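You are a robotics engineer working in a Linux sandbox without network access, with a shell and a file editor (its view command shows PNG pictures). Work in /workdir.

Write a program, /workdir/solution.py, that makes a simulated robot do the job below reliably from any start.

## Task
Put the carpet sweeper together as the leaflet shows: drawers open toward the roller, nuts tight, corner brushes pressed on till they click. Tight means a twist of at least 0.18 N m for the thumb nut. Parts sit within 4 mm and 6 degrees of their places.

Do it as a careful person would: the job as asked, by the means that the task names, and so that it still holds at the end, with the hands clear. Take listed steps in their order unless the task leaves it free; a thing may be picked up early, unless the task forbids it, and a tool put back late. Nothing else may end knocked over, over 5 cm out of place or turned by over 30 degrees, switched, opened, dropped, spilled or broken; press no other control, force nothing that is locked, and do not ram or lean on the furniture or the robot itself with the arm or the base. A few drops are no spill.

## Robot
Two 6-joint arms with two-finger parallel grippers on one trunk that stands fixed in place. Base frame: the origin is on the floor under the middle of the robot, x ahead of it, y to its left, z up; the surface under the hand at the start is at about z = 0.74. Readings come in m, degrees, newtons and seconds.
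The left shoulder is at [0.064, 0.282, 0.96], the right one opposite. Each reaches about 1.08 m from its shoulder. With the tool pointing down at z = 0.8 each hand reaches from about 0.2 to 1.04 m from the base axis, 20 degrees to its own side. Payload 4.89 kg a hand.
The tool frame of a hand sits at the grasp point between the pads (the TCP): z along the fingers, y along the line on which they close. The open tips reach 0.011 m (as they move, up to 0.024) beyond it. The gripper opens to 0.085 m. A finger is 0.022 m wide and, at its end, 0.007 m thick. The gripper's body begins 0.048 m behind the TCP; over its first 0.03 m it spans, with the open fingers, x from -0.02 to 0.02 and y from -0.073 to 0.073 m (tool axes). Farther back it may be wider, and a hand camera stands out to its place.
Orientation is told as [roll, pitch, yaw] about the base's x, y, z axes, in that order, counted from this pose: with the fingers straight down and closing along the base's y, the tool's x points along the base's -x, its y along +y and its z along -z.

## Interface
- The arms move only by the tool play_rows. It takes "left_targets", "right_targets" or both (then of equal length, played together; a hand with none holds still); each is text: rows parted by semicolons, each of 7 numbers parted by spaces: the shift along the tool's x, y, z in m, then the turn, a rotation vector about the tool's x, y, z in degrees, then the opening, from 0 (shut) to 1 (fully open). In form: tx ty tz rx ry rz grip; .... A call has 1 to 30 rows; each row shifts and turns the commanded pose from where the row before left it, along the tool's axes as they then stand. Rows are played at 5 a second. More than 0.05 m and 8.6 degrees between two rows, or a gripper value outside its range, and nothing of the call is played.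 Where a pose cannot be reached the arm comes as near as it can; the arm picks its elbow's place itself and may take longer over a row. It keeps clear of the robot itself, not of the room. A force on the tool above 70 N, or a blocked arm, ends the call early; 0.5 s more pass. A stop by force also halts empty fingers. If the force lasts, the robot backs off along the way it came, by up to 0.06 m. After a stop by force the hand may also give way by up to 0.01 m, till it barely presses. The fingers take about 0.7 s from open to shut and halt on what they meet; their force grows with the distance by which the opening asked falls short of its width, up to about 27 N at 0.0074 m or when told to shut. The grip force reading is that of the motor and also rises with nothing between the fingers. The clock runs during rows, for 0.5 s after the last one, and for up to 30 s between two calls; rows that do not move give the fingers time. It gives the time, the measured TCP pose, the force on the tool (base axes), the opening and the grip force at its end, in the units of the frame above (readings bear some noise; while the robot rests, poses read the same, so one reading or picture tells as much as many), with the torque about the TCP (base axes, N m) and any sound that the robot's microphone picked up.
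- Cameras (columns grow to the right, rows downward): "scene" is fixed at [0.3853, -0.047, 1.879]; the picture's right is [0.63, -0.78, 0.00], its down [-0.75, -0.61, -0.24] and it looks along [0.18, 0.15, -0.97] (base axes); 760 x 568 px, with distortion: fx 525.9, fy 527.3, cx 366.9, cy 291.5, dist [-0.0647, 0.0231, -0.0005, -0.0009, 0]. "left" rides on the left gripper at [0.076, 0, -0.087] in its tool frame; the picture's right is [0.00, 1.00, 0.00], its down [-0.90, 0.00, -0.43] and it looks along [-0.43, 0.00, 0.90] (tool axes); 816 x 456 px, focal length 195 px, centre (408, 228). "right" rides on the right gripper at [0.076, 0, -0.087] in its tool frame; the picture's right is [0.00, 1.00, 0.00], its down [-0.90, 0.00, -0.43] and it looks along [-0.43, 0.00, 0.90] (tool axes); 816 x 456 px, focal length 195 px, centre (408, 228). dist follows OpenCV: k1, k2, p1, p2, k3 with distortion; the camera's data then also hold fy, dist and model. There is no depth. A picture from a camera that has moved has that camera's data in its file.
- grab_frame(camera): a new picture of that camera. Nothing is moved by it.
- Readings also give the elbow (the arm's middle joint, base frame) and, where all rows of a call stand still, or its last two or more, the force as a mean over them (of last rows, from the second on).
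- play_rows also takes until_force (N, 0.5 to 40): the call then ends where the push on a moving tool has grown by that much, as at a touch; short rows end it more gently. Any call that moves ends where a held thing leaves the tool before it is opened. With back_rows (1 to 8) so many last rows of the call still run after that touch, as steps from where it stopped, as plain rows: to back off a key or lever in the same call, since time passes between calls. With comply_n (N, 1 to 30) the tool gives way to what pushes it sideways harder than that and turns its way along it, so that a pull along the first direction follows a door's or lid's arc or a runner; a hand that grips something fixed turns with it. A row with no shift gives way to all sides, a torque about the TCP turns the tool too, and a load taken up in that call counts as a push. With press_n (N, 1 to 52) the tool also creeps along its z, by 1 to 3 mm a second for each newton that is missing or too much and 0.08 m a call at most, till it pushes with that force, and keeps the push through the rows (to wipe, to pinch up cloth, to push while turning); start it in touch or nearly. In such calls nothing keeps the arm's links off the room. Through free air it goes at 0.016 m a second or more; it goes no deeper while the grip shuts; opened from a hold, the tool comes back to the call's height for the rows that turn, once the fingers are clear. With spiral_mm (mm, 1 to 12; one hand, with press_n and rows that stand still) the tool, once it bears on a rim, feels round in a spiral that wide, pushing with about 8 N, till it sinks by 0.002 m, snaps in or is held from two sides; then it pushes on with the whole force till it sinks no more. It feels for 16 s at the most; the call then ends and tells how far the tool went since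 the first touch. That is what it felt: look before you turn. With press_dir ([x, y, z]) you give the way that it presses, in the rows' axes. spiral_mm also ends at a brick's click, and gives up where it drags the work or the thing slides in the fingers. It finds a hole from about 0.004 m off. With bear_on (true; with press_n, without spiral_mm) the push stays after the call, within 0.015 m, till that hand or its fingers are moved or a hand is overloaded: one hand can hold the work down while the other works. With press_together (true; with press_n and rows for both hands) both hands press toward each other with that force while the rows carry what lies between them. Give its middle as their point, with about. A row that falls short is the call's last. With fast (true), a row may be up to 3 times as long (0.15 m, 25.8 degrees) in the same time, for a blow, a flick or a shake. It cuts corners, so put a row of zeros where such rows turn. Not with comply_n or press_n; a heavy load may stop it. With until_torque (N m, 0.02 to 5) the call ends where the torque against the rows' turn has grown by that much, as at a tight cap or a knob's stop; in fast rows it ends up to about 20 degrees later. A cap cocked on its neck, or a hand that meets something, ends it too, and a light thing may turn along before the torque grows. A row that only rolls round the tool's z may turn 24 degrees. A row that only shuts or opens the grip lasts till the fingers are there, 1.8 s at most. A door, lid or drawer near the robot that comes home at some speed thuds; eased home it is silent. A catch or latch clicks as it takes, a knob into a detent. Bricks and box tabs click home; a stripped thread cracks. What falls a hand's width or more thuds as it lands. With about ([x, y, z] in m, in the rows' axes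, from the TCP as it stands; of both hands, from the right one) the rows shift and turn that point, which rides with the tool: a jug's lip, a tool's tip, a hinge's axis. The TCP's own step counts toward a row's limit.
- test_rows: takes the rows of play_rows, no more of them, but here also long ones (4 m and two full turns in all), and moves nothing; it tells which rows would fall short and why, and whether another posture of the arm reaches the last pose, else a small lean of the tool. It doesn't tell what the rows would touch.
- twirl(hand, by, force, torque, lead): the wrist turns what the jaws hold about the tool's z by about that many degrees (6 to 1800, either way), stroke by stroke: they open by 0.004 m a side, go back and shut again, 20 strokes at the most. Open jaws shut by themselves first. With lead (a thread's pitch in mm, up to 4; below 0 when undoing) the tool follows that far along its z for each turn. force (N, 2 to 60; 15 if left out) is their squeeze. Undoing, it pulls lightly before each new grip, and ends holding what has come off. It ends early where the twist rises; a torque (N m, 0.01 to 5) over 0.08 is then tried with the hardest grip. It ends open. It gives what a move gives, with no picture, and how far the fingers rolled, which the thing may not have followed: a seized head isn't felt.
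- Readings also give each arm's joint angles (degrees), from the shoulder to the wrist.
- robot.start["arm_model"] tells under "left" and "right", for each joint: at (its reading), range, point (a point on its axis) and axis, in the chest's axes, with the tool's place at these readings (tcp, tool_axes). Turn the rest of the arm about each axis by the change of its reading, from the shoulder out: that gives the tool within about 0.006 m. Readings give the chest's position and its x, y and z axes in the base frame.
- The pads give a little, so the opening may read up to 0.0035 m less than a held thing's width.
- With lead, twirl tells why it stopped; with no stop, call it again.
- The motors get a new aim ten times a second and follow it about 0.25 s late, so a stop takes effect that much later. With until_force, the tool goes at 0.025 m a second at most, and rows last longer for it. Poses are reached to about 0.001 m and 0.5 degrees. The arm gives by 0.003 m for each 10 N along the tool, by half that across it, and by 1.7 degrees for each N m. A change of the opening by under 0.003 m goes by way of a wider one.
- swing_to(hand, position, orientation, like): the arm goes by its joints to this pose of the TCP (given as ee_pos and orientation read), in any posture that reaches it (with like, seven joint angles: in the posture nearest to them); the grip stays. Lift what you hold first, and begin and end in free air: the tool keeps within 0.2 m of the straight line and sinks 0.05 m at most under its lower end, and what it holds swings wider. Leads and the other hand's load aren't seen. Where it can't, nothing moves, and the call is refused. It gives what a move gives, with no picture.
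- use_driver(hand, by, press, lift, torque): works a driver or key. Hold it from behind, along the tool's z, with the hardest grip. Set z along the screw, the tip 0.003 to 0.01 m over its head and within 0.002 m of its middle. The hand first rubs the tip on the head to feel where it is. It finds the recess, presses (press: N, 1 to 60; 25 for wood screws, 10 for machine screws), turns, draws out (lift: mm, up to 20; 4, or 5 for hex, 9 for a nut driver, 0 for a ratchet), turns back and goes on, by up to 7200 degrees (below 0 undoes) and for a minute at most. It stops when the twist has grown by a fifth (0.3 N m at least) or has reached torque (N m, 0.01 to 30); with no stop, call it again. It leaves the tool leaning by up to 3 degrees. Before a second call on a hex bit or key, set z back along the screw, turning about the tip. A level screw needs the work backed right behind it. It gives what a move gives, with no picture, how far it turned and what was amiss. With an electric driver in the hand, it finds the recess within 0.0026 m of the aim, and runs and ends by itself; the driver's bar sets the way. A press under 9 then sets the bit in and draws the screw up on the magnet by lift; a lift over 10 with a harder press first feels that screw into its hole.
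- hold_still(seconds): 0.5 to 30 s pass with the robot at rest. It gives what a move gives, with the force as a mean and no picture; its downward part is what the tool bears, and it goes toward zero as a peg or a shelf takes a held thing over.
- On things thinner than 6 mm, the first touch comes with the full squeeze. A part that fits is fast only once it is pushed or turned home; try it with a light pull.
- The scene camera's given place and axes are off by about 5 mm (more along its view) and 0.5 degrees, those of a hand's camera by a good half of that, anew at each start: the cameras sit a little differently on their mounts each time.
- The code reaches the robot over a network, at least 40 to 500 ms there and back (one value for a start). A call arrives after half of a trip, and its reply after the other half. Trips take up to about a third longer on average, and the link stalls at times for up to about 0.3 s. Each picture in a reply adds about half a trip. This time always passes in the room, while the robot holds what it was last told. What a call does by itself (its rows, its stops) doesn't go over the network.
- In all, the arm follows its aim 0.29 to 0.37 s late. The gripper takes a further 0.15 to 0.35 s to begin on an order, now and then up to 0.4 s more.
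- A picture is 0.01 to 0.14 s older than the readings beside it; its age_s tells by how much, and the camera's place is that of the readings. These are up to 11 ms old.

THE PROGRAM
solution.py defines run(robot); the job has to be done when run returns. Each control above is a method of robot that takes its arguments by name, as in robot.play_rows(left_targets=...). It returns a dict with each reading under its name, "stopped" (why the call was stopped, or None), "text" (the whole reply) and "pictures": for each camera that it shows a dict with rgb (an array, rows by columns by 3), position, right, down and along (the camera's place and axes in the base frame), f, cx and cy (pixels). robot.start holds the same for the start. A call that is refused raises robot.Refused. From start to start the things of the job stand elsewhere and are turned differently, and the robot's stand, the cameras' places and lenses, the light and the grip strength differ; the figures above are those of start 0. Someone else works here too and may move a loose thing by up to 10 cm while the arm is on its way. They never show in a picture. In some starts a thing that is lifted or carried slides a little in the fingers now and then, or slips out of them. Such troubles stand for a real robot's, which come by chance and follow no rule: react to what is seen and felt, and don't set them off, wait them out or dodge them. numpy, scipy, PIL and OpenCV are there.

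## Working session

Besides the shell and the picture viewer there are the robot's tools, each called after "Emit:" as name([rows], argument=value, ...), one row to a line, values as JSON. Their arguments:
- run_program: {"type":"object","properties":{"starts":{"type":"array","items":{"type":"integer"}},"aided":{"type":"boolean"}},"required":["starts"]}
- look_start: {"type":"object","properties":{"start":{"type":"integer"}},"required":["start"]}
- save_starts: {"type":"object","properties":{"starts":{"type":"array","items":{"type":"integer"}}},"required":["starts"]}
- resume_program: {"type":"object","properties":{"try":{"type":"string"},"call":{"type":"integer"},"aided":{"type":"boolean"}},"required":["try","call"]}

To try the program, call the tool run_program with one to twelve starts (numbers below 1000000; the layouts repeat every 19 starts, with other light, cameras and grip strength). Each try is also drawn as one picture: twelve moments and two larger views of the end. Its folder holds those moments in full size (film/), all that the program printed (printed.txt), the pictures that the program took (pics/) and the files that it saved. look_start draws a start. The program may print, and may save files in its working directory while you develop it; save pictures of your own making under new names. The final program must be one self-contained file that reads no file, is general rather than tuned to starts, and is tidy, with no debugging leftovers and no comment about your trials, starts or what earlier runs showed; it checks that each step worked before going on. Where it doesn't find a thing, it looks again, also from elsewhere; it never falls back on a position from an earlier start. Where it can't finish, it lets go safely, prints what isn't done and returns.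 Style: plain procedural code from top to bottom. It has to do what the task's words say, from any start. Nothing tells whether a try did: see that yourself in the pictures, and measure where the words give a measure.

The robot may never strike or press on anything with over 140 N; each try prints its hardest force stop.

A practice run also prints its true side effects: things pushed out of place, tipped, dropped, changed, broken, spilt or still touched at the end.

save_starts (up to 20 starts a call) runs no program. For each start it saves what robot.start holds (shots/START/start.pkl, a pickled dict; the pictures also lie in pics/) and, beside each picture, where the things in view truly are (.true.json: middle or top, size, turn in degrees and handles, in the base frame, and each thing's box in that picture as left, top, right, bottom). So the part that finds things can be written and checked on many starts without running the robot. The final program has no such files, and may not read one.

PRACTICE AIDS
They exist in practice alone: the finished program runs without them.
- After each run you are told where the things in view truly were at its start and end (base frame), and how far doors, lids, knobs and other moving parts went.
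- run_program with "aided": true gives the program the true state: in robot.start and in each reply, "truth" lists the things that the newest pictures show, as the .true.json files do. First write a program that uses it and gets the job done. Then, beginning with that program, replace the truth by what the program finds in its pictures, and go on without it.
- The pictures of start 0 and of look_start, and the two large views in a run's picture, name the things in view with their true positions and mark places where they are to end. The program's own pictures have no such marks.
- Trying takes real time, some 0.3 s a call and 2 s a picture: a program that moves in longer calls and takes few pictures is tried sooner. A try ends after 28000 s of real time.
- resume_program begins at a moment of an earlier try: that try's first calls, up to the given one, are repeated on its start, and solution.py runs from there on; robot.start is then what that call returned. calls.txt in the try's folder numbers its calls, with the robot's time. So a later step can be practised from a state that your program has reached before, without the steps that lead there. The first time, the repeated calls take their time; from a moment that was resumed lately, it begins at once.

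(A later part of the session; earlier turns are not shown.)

```bash
cd /workdir && cat src/10_base.py src/20_vision.py
```

```text
"""Puts the carpet sweeper together: drawers, roller, wheels, plates, thumb nuts, corner brushes.

Lengths are in mm and angles in degrees; heights count from the table. A pose is a 4 x 4 matrix.
A hand's frame has z up along the fingers, y along the line on which they close, and the camera
on its -x side. Every part's frame is laid so that the fingers close along its y.
"""
import cv2
import numpy as np
from scipy.spatial.transform import Rotation

TABLE = np.array([0, 0, 740.0])
FULL_OPENING = 85.0
REACH = 806
WRIST_RANGE = 160
CARRYING_HEIGHT = 74
CLEAR_HEIGHT = 125
LOOKOUT_HEIGHT = 285

job = {}


class Trouble(Exception):
    """Something that keeps a step from going on."""


class DeadEnd(Trouble):
    """A trouble that another try won't mend."""


# ---------------------------------------------------------------- poses

def pose(x=0.0, y=0.0, z=0.0, yaw=0.0, pitch=0.0, roll=0.0):
    result = np.eye(4)
    result[:3, :3] = Rotation.from_euler("xyz", [roll, pitch, yaw], degrees=True).as_matrix()
    result[:3, 3] = x, y, z
    return result


def numbers(frame):
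    """x, y, z, yaw, pitch and roll of a pose."""
    roll, pitch, yaw = Rotation.from_matrix(frame[:3, :3]).as_euler("xyz", degrees=True)
    return np.array([*frame[:3, 3], yaw, pitch, roll])


def nudge(change):
    """The pose made of a shift and a rotation vector, or many such poses."""
    result = np.tile(np.eye(4), (*change.shape[:-1], 1, 1))
    result[..., :3, :3] = Rotation.from_rotvec(change[..., 3:], degrees=True).as_matrix()
    result[..., :3, 3] = change[..., :3]
    return result


def change_between(first, second):
    """The shift and rotation vector from one pose to another, along the first one's axes."""
    step = within(first, second)
    return np.r_[step[:3, 3], Rotation.from_matrix(step[:3, :3]).as_rotvec(degrees=True)]


def within(outer, frame):
    """A pose told in another pose's frame."""
    return np.linalg.inv(outer) @ frame


def place(frame, points):
    return np.asarray(points, float) @ frame[:3, :3].T + frame[:3, 3]


def raised(frame, rise):
    return pose(z=rise) @ frame


def at_height(frame, z):
    return raised(frame, z - frame[2, 3])


def apart(first, second):
    """The level distance between two poses."""
    return float(np.linalg.norm(first[:2, 3] - second[:2, 3]))


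def lean_of(frame):
    return float(np.degrees(np.arccos(np.clip(frame[2, 2], -1, 1))))


def wrapped(angle):
    return (angle + 180) % 360 - 180


CAMERA_MOUNT = pose(-76.3, 0, 86.7, 90, 0, 180 - 25.445)
CAMERA_EDGE = -100, 0, 90
PADS = 0, 0, -15
STAND_OFF = pose(z=28)


# ---------------------------------------------------------------- the things

def box(xs, ys, zs):
    return np.array([(x, y, z) for x in xs for y in ys for z in zs], float)


def disc(radius, heights, x=0.0, y=0.0):
    turn = np.radians(np.arange(0, 360, 10))
    return np.array([(x + radius * np.cos(a), y + radius * np.sin(a), z) for z in heights for a in turn])


def both(value):
    return -value, value


def leaning(grasp, pivot, leans):
    """A grasp leant about a line that lies the given length below the tool point, with the fingertips kept as high."""
    return [raised(grasp @ pose(z=-pivot, pitch=lean) @ pose(z=pivot), 11 * abs(np.sin(np.radians(lean)))) for lean in leans]


def rolled_over(rolls):
    """Poses of a drawer, either way round, that touches the table when rolled by these angles."""
    turns = [half @ pose(roll=roll) for half in HALF_TURNS for roll in rolls]
    return [raised(turn, -place(turn, DRAWER_BODY)[:, 2].min()) for turn in turns]


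RIM = 38.8
RED, YELLOW, BLUE = [(1.6, -3.2, 1.6, 0)], [(0, 2, -2, 0)], [(-1.6, 0, 1.6, 0)]
WHITE, SHADED_WHITE = [(0.8, 0.8, 0.8, -2.4)], [(0.4, 1, 1, -1.5)]
DARK_GREY, GREY_ON_RED = [(-3.8, 0, 2.6, 1.2), (6, 0, -7.2, 1.6)], [(-1.4, 2.2, 2.2, -0.1), (0, 0, -4, 3)]
HALF_TURNS = [pose(), pose(yaw=180)]
ANY_TURNS = [pose(yaw=yaw) for yaw in range(0, 360, 15)]
LEANS = 0, -12, 12, -22, 22
TYRE = np.vstack([disc(26.6, both(6)), disc(24.8, both(7.9))])[:, [0, 2, 1]]
DRAWER_TOP = box(both(82.75), both(26.85), [34.9])
DRAWER_BODY = box(both(82.75), both(26.85), (1, 34.9))
BRISTLES = disc(22, (15.5, 20))


def look(colour, solids, holes=(), lowest=-99, edge=0, repeat=180, rests=(0,)):
    """How a thing looks.

    colour   weights on red, green and blue under all of which it stands out from the table
    solids   convex bodies that make up its outline, trusted only above the height "lowest"; holes likewise
    edge     height of its clearest edges; repeat: the turn after which it looks the same
    rests    heights at which its frame may lie
    """
    return dict(colour=np.float32(colour), solids=solids, holes=list(holes),
                lowest=lowest, edge=edge, repeat=repeat, rests=rests)


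LOOKS = {
    "shell": look(RED, [box(both(133.65), both(93.65), (0, RIM))] + [disc(18.75, (0, RIM), x, -112) for x in both(115)],
                  lowest=RIM - 0.1, edge=RIM, repeat=360),
    "drawer": look(WHITE, [DRAWER_TOP], edge=35),
    "shaded drawer": look(SHADED_WHITE, [DRAWER_TOP], edge=35),
    "tilted drawer": look(SHADED_WHITE, [DRAWER_BODY], edge=25),
    "roller": look(YELLOW, [np.vstack([box(both(71.5), both(26.6), both(2)), box(both(71.5), both(15.5), [22.5])]),
                            disc(3, both(97))[:, [2, 0, 1]]], lowest=-9, edge=3, rests=(24,)),
    "wheel": look(DARK_GREY, [TYRE], edge=4, rests=(33.6, 26.6)),
    "seated wheel": look(GREY_ON_RED, [TYRE], lowest=5, edge=8),
    "lying wheel": look(DARK_GREY, [TYRE], [disc(19, [8])[:, [0, 2, 1]]]),
    "plate": look(BLUE, [box(both(93.75), both(28.85), (0, 7))],
                  [box((31.4 * side, 88.5 * side), both(11.65), [7]) for side in both(1)] + [disc(3.8, [7])],
                  lowest=6.9, edge=7, rests=(10, 0)),
    "nut": look(YELLOW, [disc(12.2, [13])], [disc(3.2, [13])], edge=11, repeat=0),
    "tilted nut": look(YELLOW, [disc(12.4, (0, 12.6))], edge=6, repeat=0),
    "brush": look(YELLOW, [BRISTLES], [disc(9.8, (15.5, 18.2))], edge=19, repeat=0),
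    "tilted brush": look(YELLOW, [BRISTLES], edge=18, repeat=0),
    "upturned brush": look(YELLOW, [BRISTLES], [disc(9.8, (0, 16))], edge=18, repeat=0),
}

# The looks of a part that has fallen, each with its pose over what it rests on.
LIES = {
    "drawer": [("drawer", pose()), ("tilted drawer", pose()), ("tilted drawer", pose(z=12, roll=28))],
    "roller": [("roller", pose(z=24))],
    "wheel": [("wheel", pose(z=26.6)), ("lying wheel", pose(z=17, roll=68))],
    "plate": [("plate", pose())],
    "nut": [("nut", pose()), ("tilted nut", pose(-6.3, 0, 12.6, pitch=90))],
    "brush": [("brush", pose()), ("tilted brush", pose(-14, 0, 7.8, pitch=51)), ("upturned brush", pose(z=22, pitch=180))],
}
IN_HAND = {"drawer": "shaded drawer"}
IN_SHELL = {"drawer": "shaded drawer", "wheel": "seated wheel"}

# How each part is handled, in the order of the leaflet:
#   slots    its places in the shell's frame (x along the roller, y toward the handle)
#   entry    how far above its slot it is still clear of the shell
#   chamfer  the heights above its slot between which it rests on a slope; below them it is in
#   bulk     the room that it takes
#   grasps   hand poses in its frame, the first being liked best
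#   spare    how much deeper it is taken, for a firmer hold, where it lies above the table
#   turns    the turns that make no difference to it; last_turns, if only these do for setting it down
#   width    the opening at which it is held, between those for taking it and for letting it go
#   squeeze  the opening asked for, if the grip has to be soft
PARTS = {
    "drawer": dict(slots=[pose(0, 61.7, 3.5), pose(0, -61.7, 3.5, 180)], entry=40, chamfer=(2, 2),
                   bulk=box(both(83), both(27), (0, 35)), turns=[pose()], take=30, width=8.1, leave=22,
                   grasps=[grasp @ half for grasp in leaning(pose(z=59.4), 24, LEANS) for half in HALF_TURNS]),
    "roller": dict(slots=[pose(0, 0, 33.5)], entry=15, chamfer=(2, 6),
                   bulk=box(both(97), both(27), both(24)), turns=HALF_TURNS, take=46, width=31.6, leave=42,
                   grasps=[pose(x, 0, 29.5) for x in (0, 25, -25)]),
    "wheel": dict(slots=[pose(x, y, 33.6, 90) for x in both(107) for y in both(60)], entry=15, chamfer=(2, 6),
                  bulk=box(both(27), both(9), both(27)), take=32, width=16, leave=26, grasps=[pose(z=35.5)],
                  turns=[half @ pose(pitch=lean) for half in HALF_TURNS for lean in LEANS]),
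    "plate": dict(slots=[pose(x, 0, RIM, 90) for x in both(107)], entry=27, chamfer=(2, 2),
                  bulk=box(both(94), both(29), (0, 7)), turns=HALF_TURNS, take=74, width=58, leave=66,
                  grasps=[pose(x, 0, 20.3) for x in (44, -44)], spare=9),
    "nut": dict(slots=[pose(x, 0, RIM + 7) for x in both(107)], entry=18, chamfer=(7.5, 11.5),
                bulk=disc(13, (0, 13)), turns=ANY_TURNS, take=44, width=24.6, leave=37, grasps=[pose(z=25.5)]),
    "brush": dict(slots=[pose(x, -112, RIM, 90) for x in both(115)], entry=16, chamfer=(3, 8.8),
                  bulk=disc(23, (0, 22)), turns=ANY_TURNS, last_turns=HALF_TURNS,
                  take=64, width=45, squeeze=41.5, leave=54, grasps=leaning(pose(z=31), 12, LEANS[:3])),
}

# How parts that have fallen are handled: they are set on the table so that they come to lie as they should.
# A wheel doesn't stay upright there, so it is stood in a slot of the shell when it can be.
# A drawer is taken by the ends of its handle; an upturned one first by an end wall, at an extra cost, to lay it on its side.
TIPPED = [pose(), pose(roll=15), pose(roll=-15)]
SPINS = [pose(pitch=angle) for angle in range(0, 360, 15)]
ACROSS_WHEEL = dict(PARTS["wheel"], take=74, leave=66, turns=SPINS)
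HANDLING = {
    **PARTS,
    "fallen drawer": dict(PARTS["drawer"], take=70, leave=62, last_turns=rolled_over((0, 18, -18)), grasps=[
        pose(0, lean / 8, 36 + 11 * abs(np.sin(np.radians(lean))), roll=lean) @ pose(z=21, yaw=yaw)
        for lean in range(-75, 76, 15) for yaw in both(90)]),
    "upturned drawer": dict(PARTS["drawer"], take=24, extra=25, last_turns=rolled_over((-90, -98, 90)), grasps=[
        pose(end, -13, 12, roll=lean) @ pose(z=23, yaw=yaw)
        for end in both(81.3) for lean in (110, 125, 140, 220, 230) for yaw in both(90)]),
    "fallen roller": dict(PARTS["roller"], grasps=leaning(pose(z=29.5), 14, LEANS)),
    "lying wheel": dict(ACROSS_WHEEL, last_turns=HALF_TURNS, grasps=[
        pose(roll=-lean) @ pose(z=13, yaw=yaw) for lean in (30, 45) for yaw in both(90)]),
    "fallen wheel": dict(ACROSS_WHEEL, last_turns=[half @ pose(z=-7, roll=60) for half in HALF_TURNS], grasps=[
        pose(roll=-lean) @ pose(z=13, yaw=yaw) for lean in (60, 90, 30) for yaw in both(90)]),
    "fallen plate": dict(PARTS["plate"], spare=0, grasps=[
        pose(x) @ tip @ grasp for x in (44, -44, 0) for tip in TIPPED for grasp in leaning(pose(z=20), 18, LEANS[:3])]),
    "fallen nut": dict(PARTS["nut"], grasps=[pose(z=6.3, pitch=lean) @ pose(z=19) for lean in (0, 30, -30, 60, -60)],
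                       turns=[turn @ side for turn in ANY_TURNS for side in (pose(), pose(z=12.6, pitch=180))],
                       last_turns=[half @ pose(z=6, pitch=lean) for half in HALF_TURNS for lean in (0, 30, -30)]),
    "fallen brush": dict(PARTS["brush"], leave=60, squeeze=0, grasps=leaning(pose(z=31), 12, (0, 25, -25)) + [
        pose(z=6, pitch=lean) @ pose(z=23) for lean in both(135)], last_turns=[
        half @ turn for half in HALF_TURNS for turn in (pose(), pose(z=21, pitch=85), pose(z=21, pitch=-85))]),
}


def gripper_solids(opening):
    """The gripper as convex solids in the hand's frame, a little larger than it is."""
    gap, tip = opening / 2 - 0.8, -tip_reach(opening) - 1
    solids = [np.vstack([box(both(17), both(24), [51]), box(both(36), both(40), [75])])]
    links = [((12, gap, gap + 10, tip), (12, gap, gap + 18, tip + 40)),
             ((13, gap + 8, gap + 32, tip + 42), (15, 30, 73, 82)),
             ((21, gap - 1, gap + 16, tip + 38), (21, 4, 24, 75))]
    for side in both(1):
        for link in links:
            solids.append(np.vstack([box(both(x), (side * inner, side * outer), [z]) for x, inner, outer, z in link]))
    return solids


# ---------------------------------------------------------------- pictures

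def hand_of(picture):
    """The hand's pose when the picture was taken, freed of the offset between camera data and readings."""
    return pose(*(-picture["arm"]["bias"] - TABLE)) @ picture["hand"]


def camera_of(picture):
    return hand_of(picture) @ picture["arm"]["mount"]


def project(picture, points):
    """Pixels of points, and the points in the camera's axes."""
    seen = place(np.linalg.inv(camera_of(picture)), points)
    return picture["f"] * seen[..., :2] / np.maximum(seen[..., 2:], 1) + picture["centre"], seen


def sample(image, pixels):
    pixels = np.clip(pixels, -9999, 9999).astype(np.float32)
    return cv2.remap(image, pixels[..., 0], pixels[..., 1], cv2.INTER_LINEAR)


def masked(picture, solids):
    """The picture with what the solids hide marked as not free."""
    free = picture["free"].copy()
    for solid in solids:
        pixels, seen = project(picture, solid)
        if seen[:, 2].min() > 5:
            cv2.fillConvexPoly(free, cv2.convexHull(np.round(pixels).astype(np.int32)), 0)
    return {**picture, "free": free}


def grab(arm):
    """A new picture of the hand's camera, scaled so that the table reads 1 in every colour."""
    shot = job["robot"].grab_frame(camera=arm["name"])["pictures"][arm["name"]]
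    camera = pose(*1000 * np.array(shot["position"]))
    camera[:3, :3] = Rotation.from_matrix(np.c_[shot["right"], shot["down"], shot["along"]]).as_matrix()
    image = shot["rgb"].astype(np.float32)
    picture = {"arm": arm, "hand": camera @ np.linalg.inv(CAMERA_MOUNT), "f": shot["f"],
               "centre": np.array([shot["cx"], shot["cy"]]) - 0.5,
               "free": np.pad(np.ones(np.subtract(image.shape[:2], 2), np.float32), 1)}
    arm["pictures"] += 1
    arm["bias"] += np.clip((hand_of(picture) - read_pose(arm))[:3, 3], -2, 2) / min(arm["pictures"], 12)
    picture = masked(picture, [place(hand_of(picture), solid) for solid in gripper_solids(read_opening(arm))])
    colours = image[::3, ::3][picture["free"][::3, ::3] > 0]
    greyish = (colours.min(1) > 0.55 * colours.max(1)) & (colours.max(1) > 0.6 * np.median(colours.max(1)))
    picture["image"] = image / (np.median(colours[greyish] if greyish.any() else colours, axis=0) + 1e-3)
    job["pictures"] = job["pictures"][-2:] + [picture]
    return picture


def standing_out(image, kind):
    """How much more each pixel has of the thing's colour than the table has."""
    colour = LOOKS[kind]["colour"]
    return (image @ colour[:, :3].T + colour[:, 3]).min(-1)


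# ---------------------------------------------------------------- fitting outlines

def outline(picture, solids, covers, frame, lowest):
    """Points on the uncovered outline of joined convex solids as the camera sees it, and outward pixel normals."""
    eye = camera_of(picture)[:3, 3]

    def flat(own):
        points = place(frame, own)
        return 100 * (points[:, :2] - eye[:2]) / np.maximum(eye[2] - points[:, 2:], 1)

    hulls = [solid[cv2.convexHull(np.float32(flat(solid)), returnPoints=False)[:, 0]] for solid in solids + covers]
    points, tangents = [np.zeros((0, 3))], [np.zeros((0, 3))]
    for hull in hulls[:len(solids)]:
        sides = np.roll(hull, -1, 0) - hull
        counts = np.maximum(1, np.round(np.linalg.norm(sides, axis=1) / 3)).astype(int)
        which = np.repeat(np.arange(len(hull)), counts)
        share = np.concatenate([(np.arange(count) + 0.5) / count for count in counts])
        own = hull[which] + share[:, None] * sides[which]
        keep = own[:, 2] >= lowest
        for other in hulls:
            if other is not hull:
                corners = flat(other)
                ways = np.roll(corners, -1, 0) - corners
                inward = ways[:, ::-1] * [-1, 1] / (np.linalg.norm(ways, axis=1, keepdims=True) + 1e-9)
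                keep &= ((flat(own)[:, None] - corners) * inward).sum(2).min(1) < -1
        points.append(place(frame, own[keep]))
        tangents.append(sides[which][keep] @ frame[:3, :3].T)
    points, tangents = np.vstack(points), np.vstack(tangents)
    along = project(picture, points + 0.01 * tangents)[0] - project(picture, points)[0]
    return points, along[:, ::-1] * [-1, 1] / (np.linalg.norm(along, axis=1, keepdims=True) + 1e-12)


def edges(picture, kind, frame, span):
    """Looks for the edge within span pixels of each visible point of the thing's outline.

    Gives rows of: the point (3), the pixels that it moves outward per mm of shift (3),
    the edge's offset in pixels, its strength, and how much the colour inside it stands out.
    """
    looks = LOOKS[kind]
    covers = [place(slot, PARTS[name]["bulk"]) for name, slot in job["fitted"] if kind == "shell"]
    outer, inner = (outline(picture, looks[key], covers, frame, looks["lowest"]) for key in ("solids", "holes"))
    points, normals = np.vstack([outer[0], inner[0]]), np.vstack([outer[1], -inner[1]])
    if not len(points):
        return np.zeros((0, 9))
    pixels, seen = project(picture, points)
    steps = np.arange(-span - 1.5, span + 1.51, 0.5)
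    line = pixels[:, None] + steps[:, None] * normals[:, None]
    beside = normals[:, None, ::-1] * [-1, 1]
    profile = standing_out(sum(sample(picture["image"], line + shift * beside) for shift in (-0.8, 0, 0.8)) / 3, kind)
    free = sample(picture["free"], line) > 0.99
    fall = (profile[:, :-4] - profile[:, 4:]) * free[:, 2:-2]
    before, here, after = fall[:, :-2], fall[:, 1:-1], fall[:, 2:]
    peaks = np.where((here >= before) & (here > after) & (profile[:, :-6] > 0.12), here, 0)
    best = np.arange(len(points)), (peaks * np.exp(-0.5 * (steps[3:-3] / span) ** 2)).argmax(1)
    bend = np.minimum(before[best] - 2 * here[best] + after[best], -1e-6)
    offset = steps[3:-3][best[1]] + np.clip(0.25 * (before[best] - after[best]) / bend, -0.5, 0.5)
    pull = np.c_[normals, -(normals * seen[:, :2]).sum(1) / seen[:, 2]] * picture["f"] / seen[:, 2:]
    rows = np.c_[points, pull @ camera_of(picture)[:3, :3].T, offset, peaks[best], profile[best]]
    return rows[free[:, abs(steps) <= 2].all(1) & (seen[:, 2] > 20)]


def leverage(found, frame):
    """How the outline points move outward as the frame shifts along, and turns about, its own axes."""
    axes, pull = frame[:3, :3], found[:, 3:6]
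    return np.c_[pull @ axes, np.radians(np.cross(found[:, :3] - frame[:3, 3], pull) @ axes)]


def agreement(pictures, kind, frame):
    """The share of the visible outline at which the pictures show an edge of the thing's colour."""
    found = np.vstack([edges(picture, kind, frame, 2) for picture in pictures])
    good = (abs(found[:, 6]) < 1.3) & (found[:, 7] > 0.1) & (found[:, 8] > 0.15)
    return float(good.sum() / max(len(found), 20))


def fit(pictures, kind, frame, leeway, spans=(5, 5, 3, 3, 2, 1.5, 1.5), mount_leeway=None):
    """Moves a thing's frame, within its leeway, till its outline lies on the pictures' edges.

    With mount_leeway the place of the camera on its hand is corrected too.
    """
    arm, first_frame = pictures[0]["arm"], frame
    first_mount = arm["mount"]
    leeway = np.maximum(np.r_[leeway, np.zeros(6) if mount_leeway is None else mount_leeway], 1e-4)
    change = np.zeros(12)
    for span in spans:
        stiffness, force = np.diag(leeway ** -2.0), -change / leeway ** 2
        for picture in pictures:
            found = edges(picture, kind, frame, span)
            slopes = np.c_[leverage(found, frame), -leverage(found, camera_of(picture))]
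            weighted = slopes.T * np.clip(found[:, 7] / 0.12 - 0.5, 0, 1) / (1 + (3 * found[:, 6] / span) ** 2)
            stiffness, force = stiffness + weighted @ slopes, force + weighted @ found[:, 6]
        change += np.linalg.solve(stiffness, force)
        frame = first_frame @ nudge(change[:6])
        if mount_leeway is not None:
            arm["mount"] = first_mount @ nudge(change[6:])
    return frame


def fit_level(pictures, kind, frame):
    """Fits a thing that lies level at a known height."""
    return fit(pictures, kind, frame, [6, 6, 0, 0, 0, 4 if LOOKS[kind]["repeat"] else 0])


# ---------------------------------------------------------------- searching the table

CELL = 3.0


def table_grid(centre, radius, z):
    """Points CELL apart, at one height, on the part of the working area that lies near the centre."""
    xs = np.arange(max(200, centre[0] - radius), min(1150, centre[0] + radius), CELL)
    ys = np.arange(max(-720, centre[1] - radius), min(720, centre[1] + radius), CELL)
    return np.dstack([*np.meshgrid(xs, ys), np.full((len(ys), len(xs)), z)])


def seen_from_above(picture, grid):
    """The picture laid out on a grid, and how well it shows each cell, from 0 to 1."""
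    pixels, seen = project(picture, grid)
    steepness = (camera_of(picture)[2, 3] - grid[..., 2]) / np.linalg.norm(seen, axis=2)
    free = cv2.erode(np.float32((sample(picture["free"], pixels) > 0.99) & (seen[..., 2] > 20)), np.ones((5, 5)))
    return sample(picture["image"], pixels), np.float32(free * np.clip(2.5 * (steepness - 0.55), 0, 1) ** 2)


def slopes_of(values):
    smooth = cv2.GaussianBlur(np.float32(values), (0, 0), 0.9)
    return np.stack([cv2.Sobel(smooth, -1, 1, 0, scale=0.125), cv2.Sobel(smooth, -1, 0, 1, scale=0.125)])


def footprint(kind, frame, size):
    """The thing seen from above on a square of 2 size + 1 cells."""
    fine = np.zeros((4 * (2 * size + 1),) * 2, np.uint8)
    for key, shade in ("solids", 255), ("holes", 0):
        for solid in LOOKS[kind][key]:
            corners = 4 * (place(frame, solid)[:, :2] / CELL + size) + 1.5
            cv2.fillConvexPoly(fine, cv2.convexHull(np.round(corners).astype(np.int32)), shade)
    return cv2.resize(fine, None, fx=0.25, fy=0.25, interpolation=cv2.INTER_AREA) / np.float32(255)


def likely_places(pictures, kind, centre, radius, count, lie=None):
    """The poses near the centre at which the view best matches the footprint of the thing, at rest or lying as given."""
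    looks = LOOKS[kind]
    lie = pose(z=looks["rests"][0]) if lie is None else lie
    size = int(np.linalg.norm(place(lie, np.vstack(looks["solids"]))[:, :2], axis=1).max() / CELL) + 4
    grid = table_grid(centre, radius + size * CELL, place(lie, [0, 0, looks["edge"]])[2])
    field, total = np.zeros((3, *grid.shape[:2]), np.float32), np.zeros(grid.shape[:2], np.float32)
    for picture in pictures:
        image, weight = seen_from_above(picture, grid)
        shade = np.maximum(standing_out(image, kind), -0.1)
        slopes = slopes_of(shade)
        field += weight * np.stack([*slopes / np.sqrt((slopes ** 2).sum(0) + 0.06 ** 2), np.clip(shade / 0.4, 0, 1)])
        total += weight
    field /= np.maximum(total, 0.3)
    yaws = np.arange(0, 360, 8) if 0 < lean_of(lie) < 180 else np.arange(0, max(looks["repeat"], 1), 4)
    scores = []
    for yaw in yaws:
        shape = footprint(kind, pose(yaw=yaw) @ lie, size)
        rims = slopes_of(shape)
        patterns = *rims / np.linalg.norm(rims, axis=0).sum(), shape / shape.sum()
        across, along, filled = (cv2.filter2D(layer, -1, pattern, borderType=cv2.BORDER_CONSTANT)
                                 for layer, pattern in zip(field, patterns))
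        scores.append((across + along) * np.sqrt(np.maximum(filled, 0)))
    best, turn = np.max(scores, 0), np.argmax(scores, 0)
    best[np.linalg.norm(grid[..., :2] - centre[:2], axis=2) > radius] = 0
    places = []
    while len(places) < count and best.max() > 0.15:
        cell = np.unravel_index(best.argmax(), best.shape)
        places.append(pose(*grid[cell][:2], 0, yaws[turn[cell]]) @ lie)
        best[np.linalg.norm(grid - grid[cell], axis=2) < 22] = 0
    return places


def distinct(findings):
    """The findings (agreement, kind, pose) that don't lie on a better one, the best first."""
    kept = []
    for share, kind, frame in sorted(findings, key=lambda finding: -finding[0]):
        if all(apart(frame, other) > 1.6 * np.vstack(LOOKS[kind]["solids"])[:, 1].max() + 10 for _, _, other in kept):
            kept.append((share, kind, frame))
    return kept


def find(pictures, kind, centre, radius, count):
    """The things of a kind that the pictures show near the centre, the best seen first."""
    found = []
    for rough in likely_places(pictures, kind, centre, radius, count):
        views = [picture for picture in pictures if len(edges(picture, kind, rough, 2)) >= 20]
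        views = sorted(views, key=lambda picture: apart(camera_of(picture), rough))[:2]
        if len(views) < min(2, len(pictures)):
            continue
        rests = LOOKS[kind]["rests"]
        height = fit(views, kind, rough, [6, 6, 10, 0, 0, 4])[2, 3] if len(rests) > 1 else 0
        frame = fit_level(views, kind, at_height(rough, min(rests, key=lambda rest: abs(rest - height - 1.3))))
        trace("height", kind, height, agreement(views, kind, frame)) if len(rests) > 1 and len(pictures) < 3 and agreement(views, kind, frame) > 0.5 else 0  #D
        shares = [agreement([view], kind, frame) for view in views]
        if max(shares) > 0.66 and min(shares) > 0.4:
            found.append((np.mean(shares), kind, frame))
    return [frame for _, _, frame in distinct(found)]


def is_possible(name, frame):
    """Whether a thing can lie like this: above the table, and not inside a part that is fitted."""
    points = np.vstack(LOOKS[name]["solids"])
    if min(place(frame, points)[:, 2].min(), frame[2, 3]) < -4:
        return False
    for kind, slot in job["fitted"]:
        middle, bulk = place(within(job["shell"] @ slot, frame), points.mean(0)), PARTS[kind]["bulk"]
        if np.ptp(points) < 2 * np.ptp(bulk) and np.all((middle > bulk.min(0) - 3) & (middle < bulk.max(0) + 3)):
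            return False
    return True


def fit_freely(pictures, name, rough):
    """The finding of a thing that may lie in any way, about at a rough pose."""
    leeway = [10, 10, 10, 15, 0 if "wheel" in name else 15, 15]
    frame = fit(pictures, name, rough, leeway, (9, 7, 5, 4, 3, 3, 2, 2, 1.5, 1.5))
    return agreement(pictures, name, frame) * is_possible(name, frame), name, frame


def lookalikes(name, frame):
    """Poses that are easily taken for this one: tilted the other way, or slid along the thing's length."""
    points = np.vstack(LOOKS[name]["solids"])
    middle, length = place(frame, points.mean(0)), np.ptp(points[:, 0])
    slid = [frame @ pose(share * length) for share in (-0.2, -0.1, 0.1, 0.2)]
    return slid + [pose(*middle, 180) @ pose(*-middle) @ frame]


def find_fallen(pictures, kind, centre, radius):
    """Findings of a part near the centre that may lie tilted, toppled, or on top of other things."""
    found = [fit_freely(pictures, name, rough) for name, lie in LIES[kind] for rise in (0, 20, 40, 60)
             for rough in likely_places(pictures, name, centre, radius, 4, raised(lie, rise))]
    for _, name, frame in distinct(found)[:4]:
        found += [fit_freely(pictures, name, rough) for rough in lookalikes(name, frame)]
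    return found


def clutter(pictures, grid):
    """1 at the cells of a grid that aren't seen to be bare table."""
    marks, total = np.zeros(grid.shape[:2]), np.zeros(grid.shape[:2])
    for picture in pictures:
        image, weight = seen_from_above(picture, grid)
        grey = image.mean(2)
        odd = (np.ptp(image, axis=2) > 0.2 * grey) | (grey < 0.45) | (np.linalg.norm(slopes_of(grey), axis=0) > 0.045)
        marks, total = marks + weight * odd, total + weight
    return np.uint8((marks > 0.4 * total) | (total < 0.1))
```

```bash
cd /workdir && cat src/25_tumbled.py src/30_motion.py src/40_look.py
```

```text
# ---------------------------------------------------------------- finding a drawer that has tumbled

def creases_of(corners, inside):
    """Points on a box's edges, each with the edge's direction, the box that may hide it, and whether it lies inside.

    The short edges, which tell a drawer from other long things, count twice.
    """
    rows, bounds = [], (corners if inside else DRAWER_BODY)[[0, -1]].ravel()
    for first in corners:
        for side in corners - first:
            if np.count_nonzero(side) == 1 and side.sum() > 0 and not (side[0] and first[1] < 0 and first[2] < 5):
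                count = int(side.sum() / 18) + 1
                way = np.sign(side) * [1, 2, 2]
                rows += [[*(first + side * (index + 0.5) / count), *way, *bounds, inside] for index in range(count)]
    return rows


# A drawer is open underneath and at -y. Poses are varied about its middle.
CREASES = np.float32(creases_of(DRAWER_BODY, False) + creases_of(box(both(79.75), (-26.85, 23.85), (1, 31.9)), True)
                     + creases_of(box(both(24.3), both(3.7), [48]), False))
SKIN = np.float32(np.vstack([box((-70, -25, 25, 70), (-18, 0, 18), [34]), box((-70, -25, 25, 70), [26], [12])]))
MIDDLE = pose(z=17.3)
FLIPS = np.array([pose()] * 7 + [pose(yaw=180), pose(roll=180), pose(pitch=180)])


def crease_map(picture, blur):
    """For each pixel: the edges of white things (a vector at twice their angle), whether it is white, and whether free."""
    least, most = (bound.reduce(cv2.split(picture["image"])) for bound in (np.minimum, np.maximum))
    across, down = slopes_of(least)
    white = np.float32(least > np.maximum(0.33, 0.72 * most))
    scale = cv2.dilate(white, np.ones((5, 5))) / (across ** 2 + down ** 2 + 0.015 ** 2)
    ways = np.dstack([(across ** 2 - down ** 2) * scale, 2 * across * down * scale])
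    return np.float32(np.dstack([cv2.GaussianBlur(ways, (0, 0), blur), white, picture["free"]]))


def crease_match(maps, middles):
    """How well pictures with their crease maps show a drawer, from 0 to about 1, for many poses of its middle."""
    frames, sums = middles @ np.linalg.inv(MIDDLE), np.zeros((4, len(middles)))
    points, directions, lower, upper, inside = np.split(CREASES, [3, 6, 9, 12], axis=1)
    for picture, layers in maps:
        views = np.float32(np.linalg.inv(camera_of(picture)) @ frames)
        axes, origins = views[:, :3, :3].transpose(0, 2, 1), views[:, None, :3, 3]
        seen = np.vstack([points, SKIN]) @ axes + origins
        flat = seen[..., :2] / np.maximum(seen[..., 2:], 1)
        lines, skin = np.split(sample(layers, picture["f"] * flat + picture["centre"]), [len(points)], axis=1)
        ways = directions @ axes
        x, y = (ways[..., :2] - flat[:, :len(points)] * ways[..., 2:]).transpose(2, 0, 1)
        strength = -(lines[..., 0] * (x * x - y * y) + lines[..., 1] * 2 * x * y) / (x * x + y * y + 1e-6)
        sight = -origins @ views[:, :3, :3] - points + 1e-3
        exits = (np.where(sight > 0, upper, lower) - points) / sight
        first = np.minimum(np.minimum(exits[..., 0], exits[..., 1]), exits[..., 2])
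        openings = (exits[..., 1] == first) & (sight[..., 1] < 0) | (exits[..., 2] == first) & (sight[..., 2] < 0)
        weight = np.where(inside.T, openings, first < 1e-4) * lines[..., 3] * np.hypot(x, y)
        sums += [layer.sum(1) for layer in (weight * strength, weight, skin[..., 2] * skin[..., 3], skin[..., 3])]
    above_table = (frames[:, 2, :3] @ DRAWER_BODY.T + frames[:, 2, 3:]).min(1) > -4
    return 1.1 * sums[0] / (sums[1] + 20) * (sums[2] / (sums[3] + 1)) ** 2 * above_table


def scattered(chance, count, spreads):
    """Poses spread at random, and rolled in any way."""
    rolls = np.outer(chance.uniform(-180, 180, count), [0, 0, 0, 1, 0, 0])
    return nudge(chance.uniform(-1, 1, (count, 6)) * spreads) @ nudge(rolls)


def evolve(maps, middles, rounds, chance):
    """Varies the best of many poses round by round. Gives the matches and poses that are kept, the best first."""
    for blur, kept, count in rounds:
        marks = np.concatenate([crease_match(maps[blur], some) for some in np.array_split(middles, len(middles) // 1000 + 1)])
        order = np.argsort(-marks)
        niches = np.round(np.c_[middles[order, :2, 3] / 30, middles[order, 2, 1:3] * 3, middles[order, :2, 0]])
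        order = order[np.sort(np.unique(niches, axis=0, return_index=True)[1])[:kept]]
        best = middles[order]
        changes = chance.normal(size=(count, 6)) * [4, 1.5, 2, 3.5, 1, 0.8] * blur * chance.uniform(0.1, 1, (count, 1))
        changes[::4] = np.outer(chance.normal(size=len(changes[::4])), [12, 0, 0, 0, 0, 0])
        middles = np.vstack([best, chance.choice(best, count) @ nudge(changes) @ chance.choice(FLIPS, count)])
    return marks[order], best


def polish(maps, middle, chance):
    """The finding of a drawer whose middle is close to a pose, by differential evolution."""
    for blur, leeway in (1.4, [8, 8, 8, 14, 4, 3]), (0.7, [5, 5, 5, 8, 2.5, 2]):
        changes, marks = np.zeros((120, 6)), np.zeros(120)
        trials = chance.uniform(-1, 1, changes.shape) * leeway
        for _ in range(45):
            matches = crease_match(maps[blur], middle @ nudge(trials))
            changes, marks = np.where((matches > marks)[:, None], trials, changes), np.maximum(matches, marks)
            trials = 0.3 * changes + 0.7 * (changes[marks.argmax()] + chance.permutation(changes) - chance.permutation(changes))
        middle = middle @ nudge(changes[marks.argmax()])
    frame = middle @ np.linalg.inv(MIDDLE)
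    return marks.max() * is_possible("tilted drawer", frame), "tilted drawer", frame


def find_drawers(pictures, centre, radius):
    """Findings of drawers near the centre, on whatever side they lie."""
    chance = np.random.default_rng()
    maps = {blur: [(picture, crease_map(picture, blur)) for picture in pictures] for blur in (4, 3, 2, 1.4, 0.7)}
    middles = pose(*centre[:2], 42) @ scattered(chance, 40000, [radius, radius, 25, 0, 0, 90])
    marks, middles = evolve(maps, middles, [(4, 600, 10000), (4, 400, 6000), (3, 300, 4000), (3, 300, 1)], chance)
    found = []
    for _, _, rough in distinct([(mark, "drawer", middle) for mark, middle in zip(marks, middles)])[:4]:
        middles = np.vstack([[rough], pose(*rough[:3, 3], numbers(rough)[3]) @ scattered(chance, 4000, [25, 30, 20, 0, 6, 6])])
        rounds = [(blur, int(10 * blur), 1500) for blur in (4, 4, 3, 3, 2, 2, 1.4, 1.4)]
        marks, middles = evolve(maps, middles, rounds, chance)
        found += [polish(maps, middle, chance) for middle in middles[:3][marks[:3] > max(0.85 * marks[0], 0.3)]]
    return found


# ---------------------------------------------------------------- moving the hands

def read_pose(arm):
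    reply, name = job["reply"], arm["name"]
    roll, pitch, yaw = reply[name + "_orientation"]
    return pose(*(1000 * np.array(reply[name + "_ee_pos"]) - TABLE), yaw, pitch, roll)


def read_opening(arm):
    return 1000 * job["reply"][arm["name"] + "_opening"]


def new_arm(name, side):
    arm = {"name": name, "side": side, "mount": CAMERA_MOUNT, "bias": np.zeros(3), "pictures": 0, "hold": None}
    arm["aim"] = read_pose(arm)
    arm["opening"] = min(FULL_OPENING, read_opening(arm))
    return arm


def tip_reach(opening):
    """How far the fingertips stand beyond the tool point."""
    return float(np.interp(opening, [0, 12, 25, 42, 59, 72, 85], [24, 24.2, 23.8, 22.3, 19.1, 15.6, 10.8]))


def from_shoulder(arm, point):
    """A point told from the shoulder, and the heading at which the arm's plane has to stand for it."""
    offset = point - [60, 420 * arm["side"], 960] + TABLE
    aside = np.arcsin(min(134 / np.hypot(*offset[:2]), 1))
    return offset, np.degrees(np.arctan2(offset[1], offset[0]) + arm["side"] * aside)


def stretch(arm, frame):
    """How far upper arm and forearm have to reach for this pose of the hand."""
    wrist, heading = from_shoulder(arm, place(frame, [0, 0, 242]))
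    outward = pose(yaw=heading)[:3, 0]
    lean = np.arctan2(frame[:3, 2] @ outward, frame[2, 2])
    return np.hypot(wrist @ outward - 100 * np.cos(lean), wrist[2] + 100 * np.sin(lean))


def wrist_turn(arm, frame):
    """How far the wrist stands from the middle of its range at this pose of the hand."""
    return wrapped(numbers(frame)[3] - from_shoulder(arm, place(frame, [0, 0, 242]))[1])


def rows_along(arm, goals, stride, sweep=7.5):
    """Rows that lead the hand through the goals, turning the way that the wrist's range allows."""
    rows, here = [], arm["aim"]
    for goal in goals:
        first, last = numbers(here), numbers(goal)
        swing = wrist_turn(arm, goal) - wrist_turn(arm, here)
        last[3] = first[3] + swing + wrapped(last[3] - first[3] - swing)
        span = last - first
        angle = np.hypot(abs(span[3]) + abs(span[5]), span[4])
        count = int(max(np.linalg.norm(span[:3]) / stride, angle / sweep)) + 1
        for index in range(1, count + 1):
            there = pose(*(first + span * index / count))
            rows.append(change_between(here, there) * [-0.001, 0.001, -0.001, -1, 1, -1])
            here = there
    return rows


def targets(arm, rows):
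    grip = arm["opening"] / FULL_OPENING
    text = "; ".join(" ".join(f"{value:.6f}" for value in [*row, grip]) for row in rows)
    return {arm["name"] + "_targets": text}


def play(arm, rows, **options):
    job["reply"] = reply = job["robot"].play_rows(**targets(arm, rows), **options)
    job["clicked"] |= any(sound in str(reply.get("heard")) for sound in ("snap", "click"))
    if arm["hold"] and "left the tool" in (reply["stopped"] or ""):
        arm["hold"]["dropped"] = True
    return reply


def move(arm, *goals, stride=40, **options):
    """Moves the hand through the goals. Returns why it was stopped on the way, or None."""
    rows = rows_along(arm, goals, stride) + [np.zeros(6)]
    for first in range(0, len(rows), 30):
        stopped = play(arm, rows[first:first + 30], **options)["stopped"]
        if stopped:
            arm["aim"] = read_pose(arm)
            return stopped
    miss = change_between(goals[-1], read_pose(arm))
    astray = np.linalg.norm(miss[:3]) > 4 or np.linalg.norm(miss[3:]) > 2.5
    arm["aim"] = goals[-1] @ nudge(miss * (1 if astray else 0.25))
    return None


def feel_to(arm, goal, stride=5, force=4):
    """Moves slowly to the goal, or till the hand meets something. Returns how far above the goal it ended."""
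    if move(arm, goal, stride=stride, until_force=force) and apart(arm["aim"], goal) < 2.5:
        arm["aim"] = at_height(goal, arm["aim"][2, 3])
    return read_pose(arm)[2, 3] - goal[2, 3]


def bear_down(arm, force):
    """Presses down lightly for a moment, giving way to all sides."""
    down = read_pose(arm)[2, :3] * [1, -1, 1]
    play(arm, [np.zeros(6)] * 7, press_n=force, comply_n=1, press_dir=down.round(4).tolist())
    arm["aim"] = read_pose(arm)


def travel(arm, goal, height=CLEAR_HEIGHT):
    """Goes to the goal by way of the given height.

    Sideways it goes on the robot's side of both ends. If that way is out of reach, it turns at an easy distance.
    """
    here = arm["aim"]
    start, end = at_height(here, max(height, here[2, 3])), at_height(goal, max(height, goal[2, 3]))
    up, down = [start] * bool(start[2, 3] > here[2, 3] + 1), [end] * bool(end[2, 3] > goal[2, 3] + 1)
    ahead, corner = end[0, 3] - start[0, 3], []
    if abs(ahead) > 30 and abs(end[1, 3] - start[1, 3]) > 130 and min(start[2, 3], end[2, 3]) < LOOKOUT_HEIGHT - 5:
        corner = [pose(x=-ahead) @ end if ahead > 0 else pose(x=ahead) @ start]
    detour = [pose(x=np.clip(frame[0, 3], 480, 620) - frame[0, 3]) @ frame for frame in (start, end)]
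    for way in (up + middle + down + [goal] for middle in (corner, detour)):
        if "short" not in job["robot"].test_rows(**targets(arm, rows_along(arm, way, 120, 25)))["text"]:
            break
    else:
        raise Trouble(f"the {arm['name']} hand can't reach {np.round(goal[:3, 3])}")
    stopped = move(arm, *way)
    if stopped:
        raise Trouble(f"the {arm['name']} hand was stopped: {stopped}")


def set_opening(arm, opening):
    """Opens or shuts the fingers and returns the opening that they came to."""
    arm["opening"] = opening
    play(arm, [np.zeros(6)] * 2)
    return read_opening(arm)


def park(arm):
    home = pose(430, 480 * arm["side"], LOOKOUT_HEIGHT + 15)
    if apart(arm["aim"], home) > 10:
        travel(arm, home)


def make_room_for(arm):
    for other in job["arms"]:
        if other is not arm:
            park(other)


# ---------------------------------------------------------------- looking for things

def look_at(arm, frame, distance, turn=0, tilt=0):
    """A picture of a place, from as nearly above it as the arm's reach allows."""
    point = frame[:3, 3]
    heading = from_shoulder(arm, point)[1]
    hand = pose(-0.12 * distance, 0, distance) @ pose(*-CAMERA_MOUNT[:3, 3])
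    views = [pose(*point, heading, -lean) @ pose(yaw=share * turn, pitch=share * tilt) @ hand
             for share in (1, 0.3) for lean in range(0, 45, 4)]
    make_room_for(arm)
    travel(arm, next((view for view in views if stretch(arm, view) < REACH), views[-1]))
    return grab(arm)


def nearest_arm(frame):
    return min(job["arms"], key=lambda arm: stretch(arm, pose(*frame[:3, 3])))


def survey():
    """Takes pictures of the whole working area, each time from slightly other places."""
    shift = np.array([(0, 0), (-45, 55), (30, -50), (-60, -40)][job["surveys"] % 4])
    job["surveys"] += 1
    job["overview"] = []
    for arm in job["arms"]:
        make_room_for(arm)
        arm["opening"] = FULL_OPENING
        for spot, pitch in ((480, 330), 0), ((780, 360), -10), ((760, 120), -10), ((520, 110), 0):
            x, y = spot + shift
            travel(arm, pose(x, y * arm["side"], LOOKOUT_HEIGHT, 0, pitch))
            job["overview"].append(grab(arm))


def calibrate(arm, shell):
    """Finds how the camera sits on the hand, from views of the shell. Returns the shell's pose if they all agree."""
    views = (-95, 18, 200), (-80, -12, 200), (0, 0, 165), (0, -15, 220), (80, -12, 200), (95, 18, 200)
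    pictures = [look_at(arm, raised(shell, RIM), distance, turn, tilt) for turn, tilt, distance in views]
    arm["mount"] = CAMERA_MOUNT
    shell = fit(pictures, "shell", shell, [8, 8, 0, 0, 0, 3], (10, 10, 6, 6, 4, 3, 2, 2, 1.5, 1.5),
                mount_leeway=[3, 3, 3, 0.6, 0.6, 0.6])
    note("calibrated", arm["name"], numbers(shell)[:4], change_between(CAMERA_MOUNT, arm["mount"]), np.array([agreement([p], "shell", shell) for p in pictures]))  #D
    if min(agreement([picture], "shell", shell) for picture in pictures) > 0.7:
        return shell
    arm["mount"] = CAMERA_MOUNT
    return None


def search_shell():
    """Finds the shell, and with it the places of both cameras."""
    for attempt in range(4):
        survey()
        for shell in likely_places(job["overview"], "shell", np.array([650, 0]), 450, 1 + attempt // 2):
            for arm in job["arms"][::-1]:
                shell = calibrate(arm, shell) if shell is not None else None
            if shell is not None:
                job["shell"] = shell
                return
    raise Trouble("the shell is nowhere to be seen")


def track_shell(picture):
    """Brings the shell's pose up to date from a picture that looks into it."""
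    shell = fit_level([picture], "shell", job["shell"])
    share = agreement([picture], "shell", shell)
    trace("shell", change_between(job["shell"], shell)[[0, 1, 5]], share)  #D
    for other in find([picture], "shell", shell[:3, 3], 130, 4)[:1] if share < 0.7 else []:
        if agreement([picture], "shell", other) > share + 0.12:
            shell, share = other, 1
    if share < 0.5:
        raise Trouble("the shell isn't where it was")
    job["shell"] = shell


def revisit_shell():
    """Makes sure of the shell's pose, and searches anew if it is gone from there."""
    try:
        track_shell(look_at(nearest_arm(job["shell"]), raised(job["shell"], RIM), 220))
    except Trouble:
        search_shell()


def is_loose(part):
    """Whether a part lies in the working area and outside the shell."""
    x, y = within(job["shell"], part)[:2, 3]
    return (abs(x) > 140 or not -125 < y < (170 if abs(x) < 40 else 100)) and apart(job["shell"], part) < 750


def open_slots(kind):
    return [slot for slot in PARTS[kind]["slots"] if not any(slot is taken for _, taken in job["fitted"])]


def leads_for(kind):
    """Where the overview shows loose parts of a kind."""
    found = find(job["overview"], kind, np.array([650, 0]), 680, 8 + 3 * len(PARTS[kind]["slots"]))
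    trace("leads", kind, *[numbers(part)[:4].round() for part in found])  #D
    return [part for part in found if is_loose(part)]


def back_line():
    """How far out a hand may go to look around: tall things stand just behind the wheels and the shell."""
    return max(np.median([wheel[0, 3] for wheel in leads_for("wheel")] or [0]), job["shell"][0, 3] + 110) - 30


def add_leads(parts):
    job["leads"] = parts + [lead for lead in job["leads"] if all(apart(lead, part) > 20 for part in parts)]


def locate(kind, lead):
    """The pose of the loose part nearest to a lead as seen from close by, or None."""
    tilts = (-18, 0) if len(LOOKS[kind]["rests"]) > 1 else (0,)
    pictures = [look_at(nearest_arm(lead), lead, 240, tilt=tilt) for tilt in tilts]
    found = [part for part in find(pictures, kind, lead[:3, 3], 130, 7) if is_loose(part)]
    found.sort(key=lambda part: apart(part, lead))
    trace("close look", kind, numbers(lead)[:4], *[numbers(part)[:4] for part in found])  #D
    add_leads(found)
    return found[0] if found else None


def search_again(kind):
    """Looks over the whole table anew, for loose parts and for places at which one may lie awry."""
    job["searches"] += 1
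    if job["searches"] > 4:
        raise DeadEnd(f"no further {kind} is to be seen")
    survey()
    job["leads"] = leads_for(kind)
    if not job["leads"] or job["searches"] > 1:
        found = distinct(find_fallen(job["overview"], kind, np.array([650, 0]), 680))
        found = [finding for finding in found if finding[2][0, 3] < job["back"] + 100]
        trace("suspects", *[np.r_[100 * share, numbers(part)[:3]].round() for share, _, part in found[:5]])  #D
        job["suspects"] = [part for share, _, part in found[:3] if share > 0.4] + [job["shell"]]


def strays_near(kind, near):
    """Looks around a place from three sides. Gives (agreement, pose) of parts that lie awry; others become leads."""
    views = (-80, 16), (0, -10), (80, 16)
    middle = pose(min(near[0, 3], job["back"]), near[1, 3], 30)
    pictures = [look_at(nearest_arm(near), middle, 235, turn, tilt) for turn, tilt in views]
    if kind == "drawer":
        found = find_drawers(pictures, near[:3, 3], 160)
    else:
        found, name = find_fallen(pictures, kind, near[:3, 3], 160), IN_SHELL.get(kind, kind)
        for seat in (job["shell"] @ slot for slot in open_slots(kind)):
            seen = fit(pictures, name, seat, [2, 2, 2, 6, 0, 6])
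            found.append((agreement(pictures, name, seen), name, seen))
    strays = []
    for share, name, part in distinct([finding for finding in found if finding[0] > 0.45]):
        trace("stray?", name, share, numbers(part))  #D
        rests = min(abs(part[2, 3] - rest) for rest in LOOKS[kind]["rests"]) < 3.5
        if not (rests and is_loose(part) and lean_of(part) < (25 if kind == "roller" else 7)):
            strays.append((share, part))
        elif share > 0.7:
            add_leads([part])
    return strays


def look_for_stray(kind, near):
    """The pose of a part around a place that doesn't lie as a loose part should, or None."""
    for share, part in strays_near(kind, near)[:2]:
        if apart(part, near) > 70:
            share, part = next((stray for stray in strays_near(kind, part) if apart(stray[1], part) < 40), (0, None))
        if share > (0.64 if LOOKS[kind]["repeat"] else 0.76):
            return part
    return None


def facing_right_way(drawer):
    """The drawer's pose, turned so that its open side is at -y. The closed side shows a bright wall."""
    arm = nearest_arm(drawer)
    toward = np.sign((from_shoulder(arm, drawer[:3, 3])[0] @ drawer[:3, 1]))
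    near = drawer if toward > 0 else drawer @ pose(yaw=180)
    for aside in 95, 130:
        picture = look_at(arm, near @ pose(y=-aside), 235)
        near = confirm(picture, "drawer", near)
        wall, table = (np.median(sample(picture["image"], project(picture, place(near, strip))[0][None]).mean(2))
                       for strip in (box(range(-60, 61, 4), [-26.85], zs) for zs in (range(8, 23, 2), (-8, -6, -4))))
        note("drawer side", wall / table)  #D
        if abs(wall / table - 1.2) > 0.15:
            break
    return near if wall / table < 1.2 else near @ pose(yaw=180)


def confirm(picture, kind, part, least=0.6):
    """The part's pose, refined, if the picture shows it about where it was."""
    seen = fit_level([picture], kind, part)
    trace("confirm", kind, change_between(part, seen)[[0, 1, 5]], agreement([picture], kind, seen))  #D
    if agreement([picture], kind, seen) < least:
        raise Trouble(f"the {kind} isn't where it was")
    return seen
```

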